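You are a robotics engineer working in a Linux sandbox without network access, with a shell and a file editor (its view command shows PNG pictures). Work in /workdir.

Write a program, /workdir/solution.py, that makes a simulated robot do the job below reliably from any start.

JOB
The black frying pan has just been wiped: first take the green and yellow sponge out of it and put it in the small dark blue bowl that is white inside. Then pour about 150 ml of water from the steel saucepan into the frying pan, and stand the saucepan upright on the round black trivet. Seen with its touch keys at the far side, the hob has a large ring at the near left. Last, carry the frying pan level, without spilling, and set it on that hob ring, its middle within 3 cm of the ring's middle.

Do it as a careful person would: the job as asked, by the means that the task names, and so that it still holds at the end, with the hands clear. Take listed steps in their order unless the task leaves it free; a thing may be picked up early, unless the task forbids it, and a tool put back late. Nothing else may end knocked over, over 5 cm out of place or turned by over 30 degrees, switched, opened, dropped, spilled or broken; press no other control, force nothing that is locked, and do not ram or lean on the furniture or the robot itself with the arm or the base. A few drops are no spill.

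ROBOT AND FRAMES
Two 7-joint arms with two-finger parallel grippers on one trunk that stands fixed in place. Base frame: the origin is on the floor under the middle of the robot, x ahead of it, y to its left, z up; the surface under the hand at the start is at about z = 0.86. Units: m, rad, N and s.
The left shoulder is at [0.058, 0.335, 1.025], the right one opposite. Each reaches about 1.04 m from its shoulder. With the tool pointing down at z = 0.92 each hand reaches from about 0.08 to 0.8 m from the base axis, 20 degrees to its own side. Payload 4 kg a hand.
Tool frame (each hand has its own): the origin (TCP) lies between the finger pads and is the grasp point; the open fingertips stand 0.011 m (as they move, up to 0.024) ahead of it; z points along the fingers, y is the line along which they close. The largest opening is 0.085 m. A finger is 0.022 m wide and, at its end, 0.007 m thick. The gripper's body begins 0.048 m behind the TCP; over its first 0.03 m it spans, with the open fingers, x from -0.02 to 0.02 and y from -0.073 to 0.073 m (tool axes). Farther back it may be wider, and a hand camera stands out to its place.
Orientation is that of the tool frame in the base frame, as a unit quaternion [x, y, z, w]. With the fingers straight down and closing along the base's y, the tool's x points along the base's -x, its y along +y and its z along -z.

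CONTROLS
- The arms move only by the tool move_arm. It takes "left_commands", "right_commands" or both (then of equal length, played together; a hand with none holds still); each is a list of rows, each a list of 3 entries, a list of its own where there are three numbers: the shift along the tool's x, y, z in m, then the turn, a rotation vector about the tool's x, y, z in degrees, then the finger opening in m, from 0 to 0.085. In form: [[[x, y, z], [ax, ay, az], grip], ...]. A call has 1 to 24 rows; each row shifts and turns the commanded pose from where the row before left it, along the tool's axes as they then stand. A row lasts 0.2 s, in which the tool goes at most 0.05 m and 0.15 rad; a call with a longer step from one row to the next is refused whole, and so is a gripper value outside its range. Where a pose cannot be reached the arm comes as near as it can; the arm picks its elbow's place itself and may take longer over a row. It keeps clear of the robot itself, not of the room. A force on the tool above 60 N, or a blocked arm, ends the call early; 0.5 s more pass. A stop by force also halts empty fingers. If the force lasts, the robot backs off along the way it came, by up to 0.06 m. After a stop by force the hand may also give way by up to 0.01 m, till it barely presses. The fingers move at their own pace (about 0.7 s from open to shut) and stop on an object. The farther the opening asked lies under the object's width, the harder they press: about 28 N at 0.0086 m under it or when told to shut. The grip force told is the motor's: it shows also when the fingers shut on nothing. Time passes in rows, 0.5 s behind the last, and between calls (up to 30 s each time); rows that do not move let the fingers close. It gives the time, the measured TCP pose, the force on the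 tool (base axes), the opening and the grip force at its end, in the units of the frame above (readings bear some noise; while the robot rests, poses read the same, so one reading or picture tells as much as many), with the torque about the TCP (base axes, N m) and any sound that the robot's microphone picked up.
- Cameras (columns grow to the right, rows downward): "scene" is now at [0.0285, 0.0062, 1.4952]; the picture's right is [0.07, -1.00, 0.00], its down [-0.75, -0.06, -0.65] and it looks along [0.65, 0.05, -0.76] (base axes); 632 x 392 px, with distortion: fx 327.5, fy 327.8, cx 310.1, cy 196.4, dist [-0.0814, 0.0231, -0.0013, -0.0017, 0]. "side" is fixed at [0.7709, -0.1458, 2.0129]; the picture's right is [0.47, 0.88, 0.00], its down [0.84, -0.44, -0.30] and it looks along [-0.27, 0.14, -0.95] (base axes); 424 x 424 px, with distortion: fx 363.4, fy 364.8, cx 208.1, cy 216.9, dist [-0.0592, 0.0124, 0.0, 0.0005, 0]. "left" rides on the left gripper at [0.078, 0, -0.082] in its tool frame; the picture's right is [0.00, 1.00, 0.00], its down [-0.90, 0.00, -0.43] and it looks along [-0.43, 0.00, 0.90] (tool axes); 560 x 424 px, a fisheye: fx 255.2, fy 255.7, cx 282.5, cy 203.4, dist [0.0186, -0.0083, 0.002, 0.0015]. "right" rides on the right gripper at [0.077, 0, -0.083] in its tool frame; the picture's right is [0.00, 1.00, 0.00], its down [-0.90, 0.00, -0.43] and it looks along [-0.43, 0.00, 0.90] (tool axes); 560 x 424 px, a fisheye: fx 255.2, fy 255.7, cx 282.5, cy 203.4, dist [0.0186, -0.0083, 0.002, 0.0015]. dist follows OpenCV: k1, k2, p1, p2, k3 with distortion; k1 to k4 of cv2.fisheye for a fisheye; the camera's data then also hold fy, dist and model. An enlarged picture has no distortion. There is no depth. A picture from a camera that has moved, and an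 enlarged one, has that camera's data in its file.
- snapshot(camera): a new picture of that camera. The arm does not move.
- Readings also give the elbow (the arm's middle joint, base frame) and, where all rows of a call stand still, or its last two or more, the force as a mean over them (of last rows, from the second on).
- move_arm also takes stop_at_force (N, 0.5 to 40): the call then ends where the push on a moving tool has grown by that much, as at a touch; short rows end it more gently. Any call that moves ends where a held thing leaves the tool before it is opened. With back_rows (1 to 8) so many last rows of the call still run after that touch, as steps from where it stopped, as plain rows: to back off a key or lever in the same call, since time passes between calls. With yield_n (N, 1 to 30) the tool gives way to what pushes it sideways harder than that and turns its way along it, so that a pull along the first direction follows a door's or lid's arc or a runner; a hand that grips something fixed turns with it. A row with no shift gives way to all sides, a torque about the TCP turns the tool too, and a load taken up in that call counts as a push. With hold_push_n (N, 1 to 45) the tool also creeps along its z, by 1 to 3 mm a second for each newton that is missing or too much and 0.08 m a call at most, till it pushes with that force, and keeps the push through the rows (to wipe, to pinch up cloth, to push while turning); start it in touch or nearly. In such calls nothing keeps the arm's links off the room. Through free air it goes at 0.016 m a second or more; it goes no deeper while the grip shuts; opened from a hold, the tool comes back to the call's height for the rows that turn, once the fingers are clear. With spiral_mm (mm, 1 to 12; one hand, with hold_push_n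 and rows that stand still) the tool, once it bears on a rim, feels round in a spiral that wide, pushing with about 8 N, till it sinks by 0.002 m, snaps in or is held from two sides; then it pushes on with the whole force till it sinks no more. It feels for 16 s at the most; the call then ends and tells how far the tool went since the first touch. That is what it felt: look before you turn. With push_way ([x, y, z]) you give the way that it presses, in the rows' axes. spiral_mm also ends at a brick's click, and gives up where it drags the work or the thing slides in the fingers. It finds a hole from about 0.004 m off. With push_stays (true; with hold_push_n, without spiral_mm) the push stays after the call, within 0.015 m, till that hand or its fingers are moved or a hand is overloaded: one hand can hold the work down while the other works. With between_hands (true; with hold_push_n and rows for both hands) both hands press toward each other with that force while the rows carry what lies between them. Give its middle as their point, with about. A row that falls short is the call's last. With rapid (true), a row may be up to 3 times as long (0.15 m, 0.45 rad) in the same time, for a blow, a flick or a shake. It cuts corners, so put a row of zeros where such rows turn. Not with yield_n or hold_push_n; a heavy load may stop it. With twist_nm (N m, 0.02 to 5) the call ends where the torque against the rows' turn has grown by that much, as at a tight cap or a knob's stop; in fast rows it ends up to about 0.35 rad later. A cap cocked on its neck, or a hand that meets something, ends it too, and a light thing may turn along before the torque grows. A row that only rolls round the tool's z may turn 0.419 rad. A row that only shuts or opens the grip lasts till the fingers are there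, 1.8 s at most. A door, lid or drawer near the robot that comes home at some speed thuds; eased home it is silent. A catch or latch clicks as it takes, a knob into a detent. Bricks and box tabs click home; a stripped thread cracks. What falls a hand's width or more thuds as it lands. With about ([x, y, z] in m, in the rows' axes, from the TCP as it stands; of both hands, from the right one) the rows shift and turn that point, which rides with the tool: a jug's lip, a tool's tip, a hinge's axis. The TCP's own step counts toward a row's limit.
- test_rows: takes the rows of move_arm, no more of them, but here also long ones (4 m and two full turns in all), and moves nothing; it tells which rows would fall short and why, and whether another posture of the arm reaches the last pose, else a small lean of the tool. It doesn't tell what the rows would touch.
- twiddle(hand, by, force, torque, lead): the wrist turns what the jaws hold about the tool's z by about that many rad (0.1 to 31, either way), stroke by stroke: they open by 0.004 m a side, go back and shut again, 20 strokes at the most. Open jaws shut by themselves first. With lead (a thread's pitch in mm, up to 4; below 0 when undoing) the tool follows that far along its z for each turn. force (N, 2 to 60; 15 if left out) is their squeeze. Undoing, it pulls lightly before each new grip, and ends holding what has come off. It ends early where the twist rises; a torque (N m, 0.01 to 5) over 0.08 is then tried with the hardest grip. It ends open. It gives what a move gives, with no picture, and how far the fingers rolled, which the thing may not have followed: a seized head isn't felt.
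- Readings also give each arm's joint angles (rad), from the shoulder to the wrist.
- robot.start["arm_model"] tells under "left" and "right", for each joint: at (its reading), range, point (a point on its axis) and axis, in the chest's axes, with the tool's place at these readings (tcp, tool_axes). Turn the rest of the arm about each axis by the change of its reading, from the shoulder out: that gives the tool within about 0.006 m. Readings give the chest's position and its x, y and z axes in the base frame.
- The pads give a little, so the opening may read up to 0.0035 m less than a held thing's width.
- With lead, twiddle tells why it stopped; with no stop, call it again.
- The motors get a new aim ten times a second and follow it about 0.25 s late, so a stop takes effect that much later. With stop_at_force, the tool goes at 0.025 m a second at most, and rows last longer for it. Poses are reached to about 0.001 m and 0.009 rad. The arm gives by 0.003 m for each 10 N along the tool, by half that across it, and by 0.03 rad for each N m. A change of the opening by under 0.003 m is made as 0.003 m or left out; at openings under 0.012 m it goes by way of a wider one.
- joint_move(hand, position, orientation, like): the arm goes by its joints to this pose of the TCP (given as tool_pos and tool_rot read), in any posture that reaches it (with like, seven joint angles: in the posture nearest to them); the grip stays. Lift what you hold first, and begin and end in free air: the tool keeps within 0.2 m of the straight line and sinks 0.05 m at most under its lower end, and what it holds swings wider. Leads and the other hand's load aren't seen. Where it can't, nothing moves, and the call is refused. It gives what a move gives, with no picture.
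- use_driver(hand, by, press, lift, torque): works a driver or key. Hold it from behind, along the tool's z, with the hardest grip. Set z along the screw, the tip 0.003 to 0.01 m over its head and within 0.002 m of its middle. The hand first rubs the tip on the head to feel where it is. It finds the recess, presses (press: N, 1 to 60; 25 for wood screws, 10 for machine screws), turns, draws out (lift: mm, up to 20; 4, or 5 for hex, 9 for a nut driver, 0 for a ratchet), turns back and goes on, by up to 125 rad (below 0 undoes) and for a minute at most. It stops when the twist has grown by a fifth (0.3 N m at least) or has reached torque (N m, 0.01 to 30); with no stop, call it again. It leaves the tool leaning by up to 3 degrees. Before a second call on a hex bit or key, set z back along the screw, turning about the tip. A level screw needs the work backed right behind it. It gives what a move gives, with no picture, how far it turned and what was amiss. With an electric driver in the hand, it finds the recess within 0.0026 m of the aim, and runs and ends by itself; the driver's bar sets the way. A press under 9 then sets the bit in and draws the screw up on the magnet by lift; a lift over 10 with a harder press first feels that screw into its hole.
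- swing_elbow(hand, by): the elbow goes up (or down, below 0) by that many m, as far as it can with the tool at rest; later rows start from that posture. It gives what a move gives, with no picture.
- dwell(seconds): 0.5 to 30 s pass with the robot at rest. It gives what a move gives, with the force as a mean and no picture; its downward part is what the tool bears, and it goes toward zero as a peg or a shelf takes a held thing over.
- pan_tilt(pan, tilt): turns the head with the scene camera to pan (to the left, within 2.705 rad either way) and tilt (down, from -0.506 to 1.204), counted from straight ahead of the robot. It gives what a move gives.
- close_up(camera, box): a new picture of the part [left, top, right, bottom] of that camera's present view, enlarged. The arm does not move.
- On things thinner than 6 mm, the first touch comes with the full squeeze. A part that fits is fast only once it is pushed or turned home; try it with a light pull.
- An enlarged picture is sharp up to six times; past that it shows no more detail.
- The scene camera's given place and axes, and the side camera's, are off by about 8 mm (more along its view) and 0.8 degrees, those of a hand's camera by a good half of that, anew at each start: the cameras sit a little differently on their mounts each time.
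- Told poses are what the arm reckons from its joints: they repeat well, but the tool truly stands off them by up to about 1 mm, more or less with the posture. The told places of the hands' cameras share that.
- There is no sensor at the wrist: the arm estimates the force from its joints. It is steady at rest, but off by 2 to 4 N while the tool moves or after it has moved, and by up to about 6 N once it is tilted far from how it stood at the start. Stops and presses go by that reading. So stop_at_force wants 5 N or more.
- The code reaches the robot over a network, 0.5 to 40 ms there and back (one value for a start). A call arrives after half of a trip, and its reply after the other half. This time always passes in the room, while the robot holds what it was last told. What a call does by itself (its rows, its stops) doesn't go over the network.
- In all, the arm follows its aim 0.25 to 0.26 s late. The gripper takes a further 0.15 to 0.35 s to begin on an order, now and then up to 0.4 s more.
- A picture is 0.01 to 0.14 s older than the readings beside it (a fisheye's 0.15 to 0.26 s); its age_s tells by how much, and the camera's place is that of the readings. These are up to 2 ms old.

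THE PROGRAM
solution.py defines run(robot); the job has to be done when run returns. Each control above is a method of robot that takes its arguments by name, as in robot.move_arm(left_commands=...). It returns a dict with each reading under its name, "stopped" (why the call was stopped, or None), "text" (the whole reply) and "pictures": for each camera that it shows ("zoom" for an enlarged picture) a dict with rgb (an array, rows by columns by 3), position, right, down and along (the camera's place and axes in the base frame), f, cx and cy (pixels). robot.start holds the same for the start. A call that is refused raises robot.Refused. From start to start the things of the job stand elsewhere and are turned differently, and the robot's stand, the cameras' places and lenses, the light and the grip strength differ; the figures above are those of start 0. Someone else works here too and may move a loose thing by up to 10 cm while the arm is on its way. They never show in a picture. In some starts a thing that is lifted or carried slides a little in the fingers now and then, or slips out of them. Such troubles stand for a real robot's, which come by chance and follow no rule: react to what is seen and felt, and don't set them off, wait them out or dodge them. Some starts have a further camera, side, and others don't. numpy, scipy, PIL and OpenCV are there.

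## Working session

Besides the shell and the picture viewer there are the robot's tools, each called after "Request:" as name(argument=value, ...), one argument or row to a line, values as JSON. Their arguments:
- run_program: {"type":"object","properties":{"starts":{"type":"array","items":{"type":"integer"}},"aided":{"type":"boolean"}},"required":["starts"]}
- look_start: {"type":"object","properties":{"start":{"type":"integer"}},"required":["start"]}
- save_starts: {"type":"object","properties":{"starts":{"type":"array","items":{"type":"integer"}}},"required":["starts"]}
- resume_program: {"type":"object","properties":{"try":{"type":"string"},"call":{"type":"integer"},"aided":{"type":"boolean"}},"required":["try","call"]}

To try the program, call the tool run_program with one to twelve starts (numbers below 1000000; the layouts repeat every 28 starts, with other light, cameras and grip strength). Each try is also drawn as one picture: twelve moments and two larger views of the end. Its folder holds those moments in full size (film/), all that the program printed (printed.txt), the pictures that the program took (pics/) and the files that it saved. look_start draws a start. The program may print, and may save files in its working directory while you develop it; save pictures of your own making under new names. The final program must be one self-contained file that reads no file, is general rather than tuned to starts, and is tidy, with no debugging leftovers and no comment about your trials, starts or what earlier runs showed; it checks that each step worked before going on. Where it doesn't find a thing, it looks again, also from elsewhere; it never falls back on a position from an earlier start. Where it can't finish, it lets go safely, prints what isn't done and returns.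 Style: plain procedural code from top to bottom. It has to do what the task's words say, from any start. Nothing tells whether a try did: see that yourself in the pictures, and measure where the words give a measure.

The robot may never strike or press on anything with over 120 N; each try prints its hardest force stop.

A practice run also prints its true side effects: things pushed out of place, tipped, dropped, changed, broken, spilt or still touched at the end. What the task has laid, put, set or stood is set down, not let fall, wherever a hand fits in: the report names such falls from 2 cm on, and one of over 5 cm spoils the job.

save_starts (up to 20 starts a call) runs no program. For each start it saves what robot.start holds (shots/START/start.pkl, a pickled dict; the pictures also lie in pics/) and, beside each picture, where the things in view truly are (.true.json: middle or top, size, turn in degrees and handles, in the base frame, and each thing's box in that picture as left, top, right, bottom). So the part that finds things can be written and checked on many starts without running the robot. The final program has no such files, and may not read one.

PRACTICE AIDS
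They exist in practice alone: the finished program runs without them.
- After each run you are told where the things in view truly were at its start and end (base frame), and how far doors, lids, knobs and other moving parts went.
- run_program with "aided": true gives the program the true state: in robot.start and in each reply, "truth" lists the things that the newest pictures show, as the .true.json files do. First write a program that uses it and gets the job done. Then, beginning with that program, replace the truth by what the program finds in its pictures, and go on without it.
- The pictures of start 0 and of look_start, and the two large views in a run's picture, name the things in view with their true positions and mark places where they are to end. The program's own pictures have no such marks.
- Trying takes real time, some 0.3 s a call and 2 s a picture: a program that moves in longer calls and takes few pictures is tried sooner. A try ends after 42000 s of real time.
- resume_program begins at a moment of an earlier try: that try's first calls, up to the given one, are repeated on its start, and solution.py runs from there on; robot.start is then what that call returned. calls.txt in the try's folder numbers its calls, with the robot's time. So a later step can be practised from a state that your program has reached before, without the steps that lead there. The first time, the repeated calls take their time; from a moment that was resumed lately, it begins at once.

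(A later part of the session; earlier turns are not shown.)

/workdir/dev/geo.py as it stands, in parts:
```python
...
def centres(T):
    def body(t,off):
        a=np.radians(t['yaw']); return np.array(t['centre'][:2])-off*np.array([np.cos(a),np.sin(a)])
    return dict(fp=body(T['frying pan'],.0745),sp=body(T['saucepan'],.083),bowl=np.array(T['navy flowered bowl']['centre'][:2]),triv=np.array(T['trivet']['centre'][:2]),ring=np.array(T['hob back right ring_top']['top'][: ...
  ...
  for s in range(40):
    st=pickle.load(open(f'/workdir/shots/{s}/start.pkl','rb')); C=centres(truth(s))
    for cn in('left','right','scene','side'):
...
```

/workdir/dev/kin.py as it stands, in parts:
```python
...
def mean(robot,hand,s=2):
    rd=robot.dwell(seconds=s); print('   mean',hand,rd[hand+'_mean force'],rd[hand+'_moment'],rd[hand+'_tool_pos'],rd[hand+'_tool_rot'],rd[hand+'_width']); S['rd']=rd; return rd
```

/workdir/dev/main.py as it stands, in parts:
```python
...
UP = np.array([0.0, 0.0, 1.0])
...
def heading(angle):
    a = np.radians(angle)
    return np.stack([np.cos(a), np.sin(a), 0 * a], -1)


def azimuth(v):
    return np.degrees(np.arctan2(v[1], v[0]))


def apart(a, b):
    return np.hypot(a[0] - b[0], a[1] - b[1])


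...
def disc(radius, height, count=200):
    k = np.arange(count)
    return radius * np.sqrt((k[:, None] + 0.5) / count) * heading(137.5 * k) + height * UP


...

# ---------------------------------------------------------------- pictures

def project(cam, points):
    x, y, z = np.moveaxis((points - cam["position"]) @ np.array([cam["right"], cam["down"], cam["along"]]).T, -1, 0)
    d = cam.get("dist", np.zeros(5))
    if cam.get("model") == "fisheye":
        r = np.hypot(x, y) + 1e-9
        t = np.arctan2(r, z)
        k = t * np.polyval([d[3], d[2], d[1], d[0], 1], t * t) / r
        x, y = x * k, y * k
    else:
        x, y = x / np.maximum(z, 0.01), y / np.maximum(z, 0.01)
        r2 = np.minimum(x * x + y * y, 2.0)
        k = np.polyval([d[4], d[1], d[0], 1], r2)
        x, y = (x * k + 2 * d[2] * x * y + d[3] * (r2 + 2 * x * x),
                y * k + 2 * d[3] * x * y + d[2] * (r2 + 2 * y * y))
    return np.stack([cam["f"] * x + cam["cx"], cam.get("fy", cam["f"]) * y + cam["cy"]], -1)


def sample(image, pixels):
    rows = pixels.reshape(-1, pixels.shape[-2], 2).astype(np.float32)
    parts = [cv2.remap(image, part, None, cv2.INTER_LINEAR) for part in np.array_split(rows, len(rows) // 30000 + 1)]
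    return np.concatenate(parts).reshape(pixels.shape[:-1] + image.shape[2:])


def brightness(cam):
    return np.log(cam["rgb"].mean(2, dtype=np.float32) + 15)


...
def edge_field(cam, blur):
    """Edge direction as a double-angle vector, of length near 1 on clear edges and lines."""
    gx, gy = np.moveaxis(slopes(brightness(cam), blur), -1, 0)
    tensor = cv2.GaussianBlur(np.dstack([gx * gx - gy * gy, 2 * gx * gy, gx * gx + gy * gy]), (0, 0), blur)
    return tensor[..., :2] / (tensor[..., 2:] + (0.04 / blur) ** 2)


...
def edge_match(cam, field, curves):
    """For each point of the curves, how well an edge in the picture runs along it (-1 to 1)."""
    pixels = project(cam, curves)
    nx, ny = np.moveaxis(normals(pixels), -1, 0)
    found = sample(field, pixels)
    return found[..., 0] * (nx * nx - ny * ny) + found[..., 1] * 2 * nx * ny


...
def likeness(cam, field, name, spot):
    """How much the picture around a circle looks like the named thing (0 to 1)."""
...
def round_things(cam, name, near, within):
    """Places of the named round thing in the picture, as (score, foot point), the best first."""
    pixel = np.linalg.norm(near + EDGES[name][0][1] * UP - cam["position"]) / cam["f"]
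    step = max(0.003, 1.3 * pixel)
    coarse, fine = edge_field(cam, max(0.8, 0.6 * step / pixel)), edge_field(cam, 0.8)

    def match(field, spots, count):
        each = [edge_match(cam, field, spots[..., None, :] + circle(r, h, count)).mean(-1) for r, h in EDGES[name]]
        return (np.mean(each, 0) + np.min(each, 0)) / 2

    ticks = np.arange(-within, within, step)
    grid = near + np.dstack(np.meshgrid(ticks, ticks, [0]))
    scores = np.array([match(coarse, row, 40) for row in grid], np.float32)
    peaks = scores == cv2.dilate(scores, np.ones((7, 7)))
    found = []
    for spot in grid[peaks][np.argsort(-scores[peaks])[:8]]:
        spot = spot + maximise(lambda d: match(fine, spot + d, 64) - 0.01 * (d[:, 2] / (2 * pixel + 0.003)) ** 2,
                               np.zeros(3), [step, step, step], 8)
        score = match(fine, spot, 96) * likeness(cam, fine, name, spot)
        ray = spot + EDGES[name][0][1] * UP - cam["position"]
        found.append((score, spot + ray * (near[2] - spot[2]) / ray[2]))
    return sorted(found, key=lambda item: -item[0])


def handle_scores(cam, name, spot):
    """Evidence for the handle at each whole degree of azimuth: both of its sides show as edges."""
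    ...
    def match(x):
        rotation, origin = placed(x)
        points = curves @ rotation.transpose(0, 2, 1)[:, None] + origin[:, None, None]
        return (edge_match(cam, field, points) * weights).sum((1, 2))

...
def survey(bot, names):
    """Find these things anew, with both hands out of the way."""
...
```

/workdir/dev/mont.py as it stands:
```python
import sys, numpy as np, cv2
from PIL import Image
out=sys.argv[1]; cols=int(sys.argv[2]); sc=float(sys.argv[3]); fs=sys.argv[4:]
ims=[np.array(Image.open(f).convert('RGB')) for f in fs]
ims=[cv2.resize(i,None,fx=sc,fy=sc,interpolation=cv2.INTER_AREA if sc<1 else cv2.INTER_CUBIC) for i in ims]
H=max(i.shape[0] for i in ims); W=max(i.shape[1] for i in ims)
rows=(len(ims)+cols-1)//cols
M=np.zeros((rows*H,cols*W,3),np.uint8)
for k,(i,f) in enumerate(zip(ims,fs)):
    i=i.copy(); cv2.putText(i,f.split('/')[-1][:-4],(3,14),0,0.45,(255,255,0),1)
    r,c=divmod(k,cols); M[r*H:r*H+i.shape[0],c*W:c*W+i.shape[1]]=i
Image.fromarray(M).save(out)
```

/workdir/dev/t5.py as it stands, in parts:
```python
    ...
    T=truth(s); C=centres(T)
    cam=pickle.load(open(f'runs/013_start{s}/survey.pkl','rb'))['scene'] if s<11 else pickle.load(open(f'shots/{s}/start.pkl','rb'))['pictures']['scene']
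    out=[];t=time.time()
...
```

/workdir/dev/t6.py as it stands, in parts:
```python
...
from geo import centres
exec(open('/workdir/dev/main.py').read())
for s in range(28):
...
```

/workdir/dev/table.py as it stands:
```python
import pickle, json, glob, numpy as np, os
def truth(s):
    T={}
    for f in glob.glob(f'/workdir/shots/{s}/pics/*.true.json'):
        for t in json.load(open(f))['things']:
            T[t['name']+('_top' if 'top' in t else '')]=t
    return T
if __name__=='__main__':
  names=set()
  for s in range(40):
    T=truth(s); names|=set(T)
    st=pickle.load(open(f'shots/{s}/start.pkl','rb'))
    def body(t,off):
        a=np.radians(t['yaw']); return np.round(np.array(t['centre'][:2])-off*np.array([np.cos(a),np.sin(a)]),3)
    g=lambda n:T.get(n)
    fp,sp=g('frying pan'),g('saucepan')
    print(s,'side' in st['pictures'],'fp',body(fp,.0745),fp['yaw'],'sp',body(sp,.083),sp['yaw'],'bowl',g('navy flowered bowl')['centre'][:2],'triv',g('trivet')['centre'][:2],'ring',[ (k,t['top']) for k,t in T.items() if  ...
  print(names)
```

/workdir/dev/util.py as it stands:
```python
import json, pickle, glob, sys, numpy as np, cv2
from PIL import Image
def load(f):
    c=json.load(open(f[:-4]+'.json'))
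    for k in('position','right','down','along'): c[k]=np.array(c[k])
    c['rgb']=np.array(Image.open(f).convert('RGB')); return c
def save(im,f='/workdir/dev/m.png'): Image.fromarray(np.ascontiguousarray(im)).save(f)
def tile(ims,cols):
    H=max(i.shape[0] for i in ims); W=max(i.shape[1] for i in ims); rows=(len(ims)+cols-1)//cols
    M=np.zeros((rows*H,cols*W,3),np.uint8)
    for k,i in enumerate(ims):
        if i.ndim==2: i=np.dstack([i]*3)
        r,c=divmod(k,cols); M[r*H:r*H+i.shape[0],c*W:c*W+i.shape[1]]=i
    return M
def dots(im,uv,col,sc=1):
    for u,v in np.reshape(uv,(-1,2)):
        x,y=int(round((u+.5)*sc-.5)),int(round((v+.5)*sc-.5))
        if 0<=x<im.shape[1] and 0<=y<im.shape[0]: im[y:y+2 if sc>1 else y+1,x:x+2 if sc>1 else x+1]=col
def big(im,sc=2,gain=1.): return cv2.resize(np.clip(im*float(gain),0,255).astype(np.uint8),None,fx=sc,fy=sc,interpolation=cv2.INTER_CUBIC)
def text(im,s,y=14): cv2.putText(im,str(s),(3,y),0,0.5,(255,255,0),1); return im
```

Request:
run_program(
  starts=[32,29],
  aided=true,
)

```text
start 32: the program ran to its end; ended at 190 s after 77 calls; force stops 0; side effects: sponge was let fall 3 cm into its place; picture: runs/014_start32/film.png
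truly, at the start (base frame, m): sponge middle [0.546, -0.025, 0.886]; navy flowered bowl middle [0.797, -0.381, 0.89], turned -135.0 degrees; saucepan middle [0.54, -0.403, 0.909], turned -90.0 degrees; frying pan middle [0.571, 0.045, 0.903], turned 70.0 degrees; trivet top [0.254, -0.3, 0.878], turned 177.0 degrees; hob back right ring top [0.348, 0.27, 0.866], turned 90.0 degrees; trivet middle [0.254, -0.3, 0.869], turned 177.0 degrees; meat pie middle [0.398, -0.572, 0.881], turned 90.0 degrees
truly, at the end (base frame, m): sponge middle [0.554, -0.061, 0.886]; navy flowered bowl middle [0.797, -0.381, 0.89], turned -135.0 degrees; saucepan middle [0.54, -0.403, 0.909], turned -90.0 degrees; frying pan middle [0.571, 0.045, 0.903], turned 70.0 degrees; trivet top [0.254, -0.3, 0.878], turned 177.0 degrees; hob back right ring top [0.348, 0.27, 0.866], turned 90.0 degrees; meat pie middle [0.397, -0.792, 0.881], turned 90.0 degrees; pastry brush middle [0.23, -0.717, 0.869], turned 90.0 degrees; meat pie middle [0.398, -0.572, 0.881], turned 90.0 degrees; flour bag middle [0.477, -1.021, 0.946], turned 134.0 degrees
truly, parts that move: hob minus key slides from 0 (shut) to 2 (open) mm: -0 at the start, -0 to -0 on the way, -0 at the end; hob one zone key slides from 0 (shut) to 2 (open) mm: -0 at the start, -0 to -0 on the way, -0 at the end; hob two zone key slides from 0 (shut) to 2 (open) mm: -0 at the start, -0 to -0 on the way, -0 at the end; hob three zone key slides from 0 (shut) to 2 (open) mm: -0 at the start, -0 to -0 on the way, -0 at the end; hob four zone key slides from 0 (shut) to 2 (open) mm: -0 at the start, -0 to -0 on the way, -0 at the end; hob power key slides from 0 (shut) to 2 (open) mm: -0 at the start, -0 to -0 on the way, -0 at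 the end; hob plus key slides from 0 (shut) to 2 (open) mm: -0 at the start, -0 to -0 on the way, -0 at the end
While putting the sponge in the bowl: the bowl is not where it was.
While putting the sponge in the bowl: the sponge slipped out.
While putting the sponge in the bowl: the sponge slipped out.
While putting the sponge in the bowl: the sponge slipped out.
While putting the sponge in the bowl: the sponge slipped out.
Not done: putting the sponge in the bowl; pouring the water and standing the saucepan on the trivet; setting the frying pan on the ring.

start 29: the program ran to its end; ended at 277 s after 108 calls; force stops 0; side effects: none; picture: runs/014_start29/film.png
truly, at the start (base frame, m): sponge middle [0.596, 0.075, 0.886]; navy flowered bowl middle [0.952, -0.038, 0.89], turned -144.0 degrees; saucepan middle [0.77, -0.329, 0.909], turned 18.0 degrees; frying pan middle [0.621, 0.145, 0.903], turned 70.0 degrees; trivet top [0.326, -0.199, 0.878], turned 13.0 degrees; hob back right ring top [0.398, 0.37, 0.866], turned 90.0 degrees; trivet middle [0.326, -0.199, 0.869], turned 13.0 degrees; meat pie middle [0.448, -0.472, 0.881], turned 90.0 degrees; hob plus key middle [0.764, 0.172, 0.866], slid to -0.0 (shut 0.0, open 0.002); hob minus key middle [0.764, 0.132, 0.866], slid to -0.0 (shut 0.0, open 0.002); hob one zone key middle [0.764, 0.232, 0.866], slid to -0.0 (shut 0.0, open 0.002)
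truly, at the end (base frame, m): sponge middle [0.958, -0.045, 0.913]; navy flowered bowl middle [0.952, -0.038, 0.89], turned -143.0 degrees; saucepan middle [0.77, -0.329, 0.909], turned 18.0 degrees; frying pan middle [0.621, 0.145, 0.903], turned 70.0 degrees; trivet top [0.326, -0.199, 0.878], turned 13.0 degrees; hob back right ring top [0.398, 0.37, 0.866], turned 90.0 degrees; meat pie middle [0.447, -0.692, 0.881], turned 90.0 degrees; pastry brush middle [0.28, -0.617, 0.869], turned 90.0 degrees; flour bag middle [0.527, -0.921, 0.946], turned 134.0 degrees; meat pie middle [0.448, -0.472, 0.881], turned 90.0 degrees; dough ball middle [0.488, -1.033, 0.884]
truly, parts that move: hob plus key slides from 0 (shut) to 2 (open) mm: -0 at the start, -0 to -0 on the way, -0 at the end; hob minus key slides from 0 (shut) to 2 (open) mm: -0 at the start, -0 to -0 on the way, -0 at the end; hob one zone key slides from 0 (shut) to 2 (open) mm: -0 at the start, -0 to -0 on the way, -0 at the end; hob two zone key slides from 0 (shut) to 2 (open) mm: -0 at the start, -0 to -0 on the way, -0 at the end; hob four zone key slides from 0 (shut) to 2 (open) mm: -0 at the start, -0 to -0 on the way, -0 at the end; hob power key slides from 0 (shut) to 2 (open) mm: -0 at the start, -0 to -0 on the way, -0 at the end; hob three zone key slides from 0 (shut) to 2 (open) mm: -0 at the start, -0 to -0 on the way, -0 at the end
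While pouring the water and standing the saucepan on the trivet: the saucepan is out of reach.
While pouring the water and standing the saucepan on the trivet: the saucepan is out of reach.
While pouring the water and standing the saucepan on the trivet: the saucepan is out of reach.
While pouring the water and standing the saucepan on the trivet: the saucepan is out of reach.
While pouring the water and standing the saucepan on the trivet: the saucepan is out of reach.
Not done: pouring the water and standing the saucepan on the trivet; setting the frying pan on the ring.
```

```bash
cd /workdir; head -42 runs/014_start32/log.txt; echo; head -32 runs/014_start29/log.txt; python3 dev/mont.py dev/m.png 4 0.8 $(ls runs/014_start32/pics/*.png | sed -n 6,9p) $(ls runs/014_start29/pics/*.png | sed -n 8,15p)
```

```text
  #0 scene ring [('0.89', [6, -5]), ('0.12', [-79, -576])] 
  #1 scene frying pan [('0.74', [7, -5]), ('0.42', [32, -41])] 
     handle 72.0 70.0
  #1 scene saucepan [('0.90', [-54, 294]), ('0.74', [11, 0])] 
     handle 269.0 -90.0
  #1 scene bowl [('0.72', [7, -3]), ('0.44', [-248, 361])] 
  #1 scene sponge (array([ 0., -3.]), 90)
  plan sponge_route (('right', 270.0, -12, 45, 0), 0.37, [0.4, 0.6, -0.0, 1.1, -0.2, 1.4, -2.0]) 0.2s
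  #2 right sponge (array([ 1., -3.]), 90)
  plan sponge_route (('right', 270.0, -12, 45, 0), 0.37, [0.4, 0.6, -0.0, 1.1, -0.2, 1.4, -2.0]) 0.0s
  #3 right sponge (array([ 1., -8.]), 90)
  feel t 32.7 False left 1.1 mm [-1.1, 0.0, 0.3] None
  grip 0.048 0.0501 6.0 [0.401, 0.674, -0.042, 1.419, -0.199, 0.963, -1.899]
  #4 right bowl [('0.33', [3, 1]), ('0.06', [-144, 8])] 
While putting the sponge in the bowl: the bowl is not where it was.
  feel t 57.8 False left 2.4 mm [-2.2, -1.5, 3.4] None
  grip 0.072 0.072 0.0 [0.424, 0.672, -0.002, 1.426, -0.234, 0.963, -1.871]
  #5 scene frying pan [('0.74', [7, -5]), ('0.42', [29, -40])] 
     handle 72.0 70.0
  #5 scene saucepan [('0.90', [-54, 294]), ('0.74', [10, 0])] 
     handle 268.0 -90.0
  #5 scene bowl [('0.72', [7, -3]), ('0.44', [-247, 359])] 
  #5 scene sponge (array([ 0., -3.]), 94)
  plan sponge_route (('right', 274.3987054824829, -12, 45, 0), 0.37, [0.4, 0.6, -0.0, 1.1, -0.2, 1.4, -1.9]) 0.1s
  #6 right sponge (array([ 3., -3.]), 90)
  plan sponge_route (('right', 274.3987054824829, -12, 45, 0), 0.37, [0.4, 0.6, 0.0, 1.1, -0.2, 1.4, -2.0]) 0.0s
  #7 right sponge (array([ 2., -9.]), 90)
  feel t 84.4 False left 0.9 mm [-2.5, 1.0, -0.6] None
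  grip 0.048 0.0493 6.6 [0.419, 0.682, -0.009, 1.403, -0.222, 0.983, -1.885]
While putting the sponge in the bowl: the sponge slipped out.
  grip 0.072 0.072 0.0 [0.41, 0.632, 0.0, 1.365, -0.216, 1.073, -1.888]
  #8 scene frying pan [('0.74', [7, -4]), ('0.40', [42, -39])] 
     handle 72.0 70.0
  #8 scene saucepan [('0.90', [-54, 294]), ('0.74', [10, 0])] 
     handle 269.0 -90.0
  #8 scene bowl [('0.72', [7, -3]), ('0.22', [-257, 336])] 
  #8 scene sponge (array([ 1., -2.]), 94)
  plan sponge_route (('right', 273.8140754699707, -12, 45, 0), 0.37, [0.4, 0.6, -0.0, 1.1, -0.2, 1.4, -1.9]) 0.2s
  #9 right sponge (array([ 3., -4.]), 90)
  plan sponge_route (('right', 273.8140754699707, -12, 45, 0), 0.37, [0.4, 0.6, -0.0, 1.1, -0.2, 1.4, -2.0]) 0.0s
  #10 right sponge (array([ 1., -9.]), 94)
  feel t 114.6 False left 0.5 mm [-2.2, 0.7, -0.9] None

  #0 scene ring [('0.94', [9, 11]), ('0.07', [209, -284])] 
  #1 scene frying pan [('0.80', [9, 11]), ('0.51', [-192, 306])] 
     handle 70.0 70.0
  #1 scene saucepan [('0.88', [-156, 429]), ('0.88', [-334, 686])] 
     handle 341.0 18.0
  #1 scene bowl [('0.90', [7, 14]), ('0.46', [-352, 117])] 
  #1 scene sponge (array([ 4., 11.]), 90)
  plan sponge_route (('left', 270.0, 12, 65, 0), 0.37, [0.3, 0.7, -0.0, 0.9, -0.2, 1.5, 1.2]) 0.2s
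  #2 left sponge (array([ 7., -2.]), 90)
  plan sponge_route (('left', 270.0, 12, 65, 0), 0.37, [0.4, 0.7, -0.0, 0.8, -0.2, 1.5, 1.2]) 0.0s
  #3 left sponge (array([ 7., -1.]), 90)
  feel t 31.3 False left 0.5 mm [0.3, 0.2, 0.5] None
  grip 0.048 0.05 5.1 [0.33, 0.773, -0.065, 1.223, -0.173, 1.068, 1.278]
  #4 left bowl [('0.43', [18, 4]), ('0.11', [-52, 97])] 
  #5 left bowl [('0.25', [30, 136]), ('0.23', [-7, 141])] 
  feel t 49.8 False left 2.3 mm [2.7, -3.7, -0.1] None
  grip 0.072 0.0724 0.1 [0.485, 1.311, 0.508, 0.515, -1.005, 0.276, 0.552]
  #6 left bowl [('0.21', [50, 77]), ('0.21', [51, 96])] 
  #8 scene frying pan [('0.80', [9, 11]), ('0.51', [-192, 306])] 
     handle 70.0 70.0
  #8 scene saucepan [('0.88', [-156, 429]), ('0.88', [-334, 686])] 
     handle 341.0 18.0
  #8 scene bowl [('0.60', [9, 16]), ('0.39', [76, -531])] 
  #8 scene trivet [('0.59', [-272, -189]), ('0.27', [22, -319])] NOTRUTH
  #9 scene bowl [('0.59', [16, 14]), ('0.47', [86, -539])] 
  #10 scene bowl [('0.58', [-3, 20]), ('0.05', [-610, 120])] 
  #11 left bowl [('0.57', [-502, -365]), ('0.45', [7, 4])] 
  #12 right bowl [('0.69', [3, -3]), ('0.40', [95, -559])] 
  plan saucepan_route ((-35, 1, 12, -20), 0.65, [1.1, 0.8, 0.0, 0.6, 0.1, 1.5, -0.4]) 0.3s
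  #13 right saucepan [('0.27', [-264, 717]), ('0.23', [-282, 725])] 
     handle 143.0 18.0
  plan saucepan_route None 0.0s
```

View /workdir/dev/m.png

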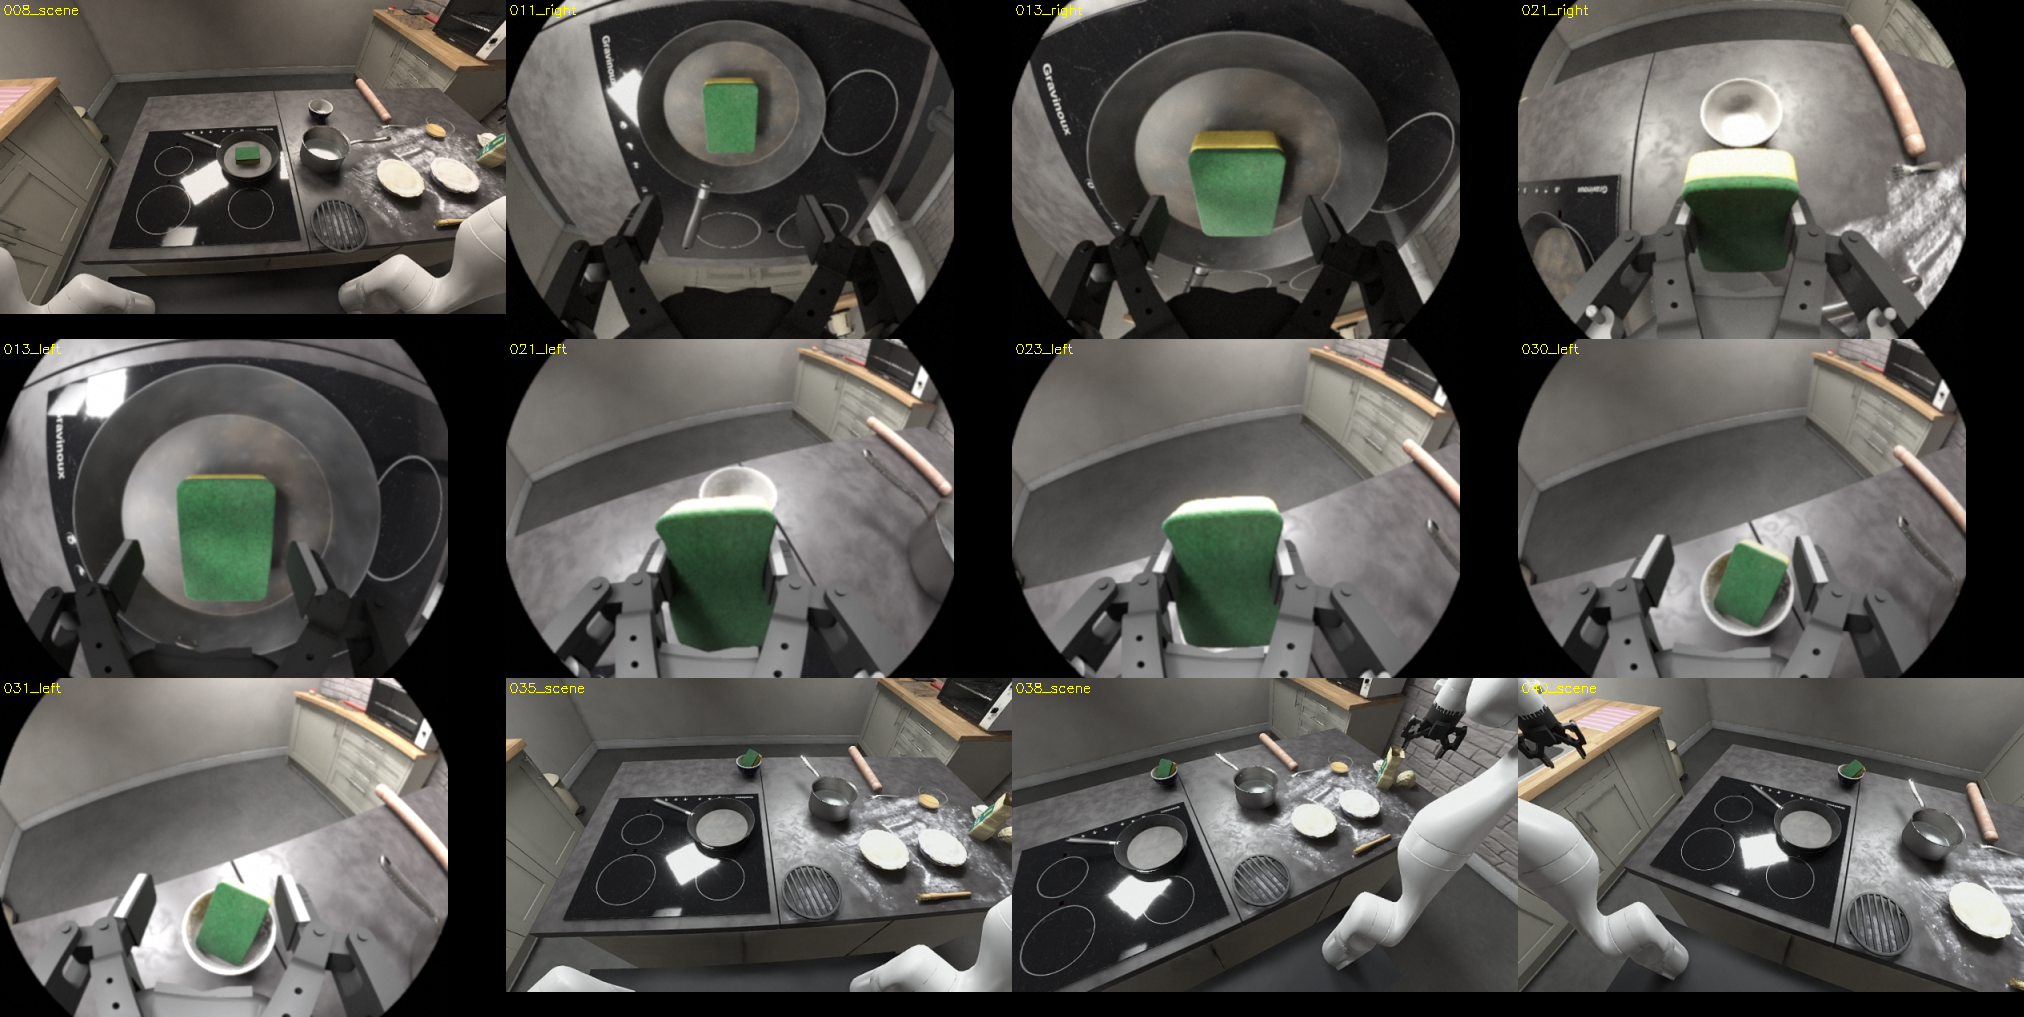

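```bash
cd /workdir; cat > dev/t7.py <<'E'
import sys,time; sys.path.insert(0,'/workdir/dev')
from util import *
from table import truth
from geo import centres
src=open('/workdir/dev/main.py').read().replace('score = match(fine, spot, 96) * likeness(cam, fine, name, spot)','score = match(fine, spot, 96); DZ.append(spot[2]-near[2])').replace('found.append((score, spot + ray * (near[2] - spot[2]) / ray[2]))','found.append((score, spot + ray * (near[2] - spot[2]) / ray[2], spot))').replace('0.01 * (d[:, 2] / (2 * pixel + 0.003)) ** 2','0.02 * (d[:, 2] / (2 * pixel + 0.003)) ** 2')
DZ=[]; exec(src)
cams=[(s,pickle.load(open(f'runs/013_start{s}/survey.pkl','rb'))['scene']) for s in (1,3,4,7,9,10)]+[(s,pickle.load(open(f'runs/014_start{s}/log.pkl','rb'))[1]['cam']) for s in(29,32)]+[(s,pickle.load(open(f'shots/{s}/start.pkl','rb'))['pictures']['scene']) for s in (11,12,14,17,21,23)]
for s,cam in cams:
    C=centres(truth(s)); L=brightness(cam); F=edge_field(cam,0.8); med=np.median(L)
    for score,p,spot in round_things(cam,'saucepan',np.array([0.6,0,0.86]),0.65)[:5]:
        tag='TRUE' if apart(p,C['sp'])<0.04 else [k for k in C if apart(p,C[k])<0.1]
        sh=lambda P:sample(L,project(cam,spot+P))
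        to=azimuth(cam['position']-spot)
        base=edge_match(cam,F,spot+0.0855*heading(to+np.linspace(-80,80,40))+0.003*UP).mean()
        sil=[np.max([edge_match(cam,F,spot+r*heading(to+a)+np.linspace(0.015,0.075,12)[:,None]*UP).mean() for r in(0.083,0.086,0.089)]) for a in(-84,84)]
        if score>0.4 or tag=='TRUE': print(s,'%.2f'%score,tag,'dz %.0f'%(1000*(spot[2]-0.86)),'in',np.round(np.percentile(sh(disc(0.07,0.085)),[20,50,80])-med,2),'base %.2f'%base,'sil',np.round(sil,2),'h %.2f'%handle_scores(cam,'saucepan',p).max())
E
python3 dev/t7.py
```

```text
1 0.64 TRUE dz -6 in [0.   0.09 0.15] base 0.39 sil [0.78 0.53] h 0.58
1 0.57 ['fp'] dz -5 in [-0.05  0.23  0.48] base 0.20 sil [0.6  0.37] h 0.27
1 0.51 [] dz 5 in [-0.47  0.18  0.51] base -0.11 sil [0.7  0.32] h 0.35
1 0.48 ['triv'] dz -4 in [-0.08  0.11  0.32] base 0.03 sil [0.76 0.4 ] h 0.38
1 0.46 ['fp'] dz -4 in [-0.46  0.16  0.4 ] base 0.12 sil [0.07 0.65] h 0.32
3 0.82 ['fp'] dz -15 in [-0.02  0.17  0.47] base 0.45 sil [0.38 0.41] h 0.28
3 0.72 TRUE dz -3 in [-0.01  0.09  0.16] base 0.18 sil [0.85 0.81] h 0.80
3 0.42 [] dz -5 in [0.91 0.93 0.94] base -0.02 sil [0.27 0.6 ] h 0.17
4 0.89 ['fp'] dz -9 in [-0.1   0.15  0.42] base 0.47 sil [0.46 0.43] h 0.31
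4 0.73 TRUE dz 2 in [-0.04  0.07  0.23] base 0.46 sil [0.83 0.54] h 0.67
4 0.42 [] dz 4 in [0.8  0.8  0.81] base 0.04 sil [0.23 0.6 ] h 0.29
4 0.41 [] dz -0 in [-0.49 -0.44 -0.41] base 0.05 sil [ 0.16 -0.34] h 0.52
4 0.41 ['triv'] dz -2 in [-0.23 -0.08  0.1 ] base 0.19 sil [0.07 0.71] h 0.43
7 0.77 TRUE dz 1 in [-0.04  0.06  0.14] base 0.55 sil [0.81 0.8 ] h 0.70
7 0.63 ['fp'] dz -2 in [-0.59  0.21  0.47] base 0.35 sil [0.36 0.26] h 0.39
7 0.53 ['ring'] dz -16 in [-0.75 -0.7  -0.6 ] base 0.27 sil [0.48 0.  ] h 0.23
7 0.43 ['ring'] dz -7 in [-0.77 -0.73 -0.64] base 0.25 sil [-0.01  0.68] h 0.19
7 0.42 ['triv'] dz -1 in [-0.18  0.03  0.24] base 0.34 sil [0.35 0.56] h 0.29
9 0.89 ['fp'] dz -7 in [-0.17  0.22  0.48] base 0.42 sil [0.51 0.31] h 0.33
9 0.75 TRUE dz 9 in [-0.02  0.06  0.18] base 0.53 sil [0.83 0.81] h 0.73
9 0.72 ['ring'] dz -20 in [-0.76 -0.72 -0.63] base 0.31 sil [0.61 0.89] h 0.23
9 0.55 ['triv'] dz -1 in [-0.04  0.12  0.31] base 0.31 sil [0.56 0.75] h 0.56
9 0.46 ['fp'] dz -2 in [-0.4   0.18  0.42] base 0.21 sil [0.43 0.58] h 0.25
10 0.71 ['fp'] dz -2 in [-0.58  0.15  0.4 ] base 0.45 sil [0.44 0.24] h 0.34
10 0.67 ['ring'] dz -15 in [-0.82 -0.76 -0.66] base 0.28 sil [0.48 0.08] h 0.32
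10 0.59 TRUE dz 5 in [0.   0.08 0.14] base 0.58 sil [0.34 0.7 ] h 0.82
10 0.51 ['triv'] dz -0 in [-0.14  0.18  0.34] base 0.08 sil [ 0.51 -0.02] h 0.49
10 0.50 ['triv'] dz 5 in [-0.15  0.18  0.37] base 0.48 sil [0.55 0.43] h 0.23
29 0.86 ['fp'] dz -11 in [-0.16  0.15  0.41] base 0.33 sil [0.62 0.32] h 0.62
29 0.83 ['ring'] dz -22 in [-0.87 -0.85 -0.81] base 0.19 sil [0.48 0.48] h 0.22
29 0.71 TRUE dz -1 in [-0.02  0.06  0.13] base 0.51 sil [0.82 0.5 ] h 0.61
29 0.51 ['triv'] dz 1 in [-0.19  0.02  0.24] base 0.02 sil [0.79 0.29] h 0.42
29 0.50 ['fp'] dz -2 in [-0.52  0.12  0.37] base 0.13 sil [0.52 0.61] h 0.60
32 0.88 ['fp'] dz -11 in [-0.09  0.12  0.4 ] base 0.48 sil [0.44 0.39] h 0.67
32 0.74 TRUE dz 1 in [-0.08  0.03  0.2 ] base 0.46 sil [0.75 0.6 ] h 0.67
32 0.48 [] dz 3 in [-0.81 -0.77 -0.59] base -0.02 sil [ 0.39 -0.48] h 0.38
32 0.46 ['triv'] dz -2 in [-0.25 -0.07  0.14] base 0.15 sil [0.07 0.72] h 0.50
32 0.44 [] dz 4 in [-0.77 -0.42 -0.2 ] base 0.26 sil [0.41 0.51] h 0.52
11 0.82 ['fp'] dz -15 in [-0.19  0.24  0.52] base 0.38 sil [0.34 0.29] h 0.52
11 0.64 TRUE dz -4 in [-0.3   0.11  0.27] base 0.49 sil [0.81 0.75] h 0.42
11 0.50 ['ring'] dz -6 in [-0.79 -0.74 -0.66] base 0.09 sil [0.66 0.85] h 0.22
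11 0.44 ['fp'] dz -1 in [-0.47  0.19  0.46] base 0.18 sil [0.05 0.66] h 0.50
11 0.43 [] dz -4 in [-0.66 -0.28 -0.02] base 0.09 sil [0.6  0.43] h 0.46
12 0.88 ['fp'] dz -12 in [-0.17  0.15  0.46] base 0.49 sil [0.38 0.41] h 0.66
12 0.78 TRUE dz 0 in [-0.07  0.03  0.25] base 0.49 sil [0.81 0.7 ] h 0.71
12 0.52 ['ring'] dz -9 in [-0.83 -0.8  -0.74] base -0.01 sil [0.68 0.51] h 0.31
12 0.47 ['ring'] dz -8 in [-0.84 -0.8  -0.77] base 0.18 sil [0.04 0.67] h 0.23
12 0.47 ['fp'] dz -1 in [-0.47  0.12  0.39] base 0.26 sil [0.27 0.75] h 0.62
14 0.89 ['fp'] dz -8 in [-0.14  0.14  0.43] base 0.53 sil [0.46 0.52] h 0.66
14 0.86 ['ring'] dz -17 in [-0.87 -0.83 -0.78] base 0.14 sil [0.57 0.56] h 0.22
14 0.66 TRUE dz 5 in [-0.09  0.02  0.28] base 0.49 sil [0.83 0.7 ] h 0.75
14 0.51 ['fp'] dz -3 in [-0.48  0.11  0.39] base 0.20 sil [0.69 0.7 ] h 0.56
14 0.43 ['triv'] dz -2 in [-0.3  -0.02  0.17] base 0.21 sil [0.54 0.47] h 0.41
17 0.90 ['fp'] dz -7 in [-0.23  0.22  0.48] base 0.52 sil [0.37 0.24] h 0.47
17 0.80 ['ring'] dz -20 in [-0.82 -0.77 -0.7 ] base 0.16 sil [0.58 0.73] h 0.23
17 0.65 TRUE dz 5 in [-0.15  0.07  0.22] base 0.48 sil [0.86 0.74] h 0.66
17 0.48 ['triv'] dz -2 in [-0.16  0.09  0.33] base 0.06 sil [0.36 0.57] h 0.51
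17 0.46 ['fp'] dz -2 in [-0.46  0.18  0.43] base 0.14 sil [0.57 0.65] h 0.43
21 0.88 ['fp'] dz -9 in [-0.14  0.2   0.46] base 0.46 sil [0.31 0.24] h 0.33
21 0.51 [] dz -1 in [-0.14 -0.05  0.4 ] base 0.09 sil [-0.07  0.71] h 0.37
21 0.43 ['triv'] dz -1 in [-0.23 -0.03  0.13] base 0.21 sil [0.56 0.61] h 0.31
21 0.43 [] dz -2 in [0.79 0.83 0.83] base 0.13 sil [0.74 0.41] h 0.31
21 0.43 ['fp'] dz -0 in [-0.42  0.16  0.4 ] base 0.27 sil [0.13 0.85] h 0.22
23 0.89 ['fp'] dz -7 in [-0.12  0.23  0.48] base 0.37 sil [0.45 0.28] h 0.62
23 0.81 ['ring'] dz -21 in [-0.79 -0.75 -0.7 ] base 0.23 sil [0.56 0.48] h 0.25
23 0.59 TRUE dz 5 in [-0.22  0.05  0.29] base 0.43 sil [0.82 0.75] h 0.39
23 0.52 ['triv'] dz -2 in [-0.15  0.13  0.29] base 0.30 sil [0.47 0.78] h 0.23
23 0.48 ['fp'] dz -2 in [-0.42  0.2   0.43] base 0.11 sil [0.61 0.57] h 0.58
```

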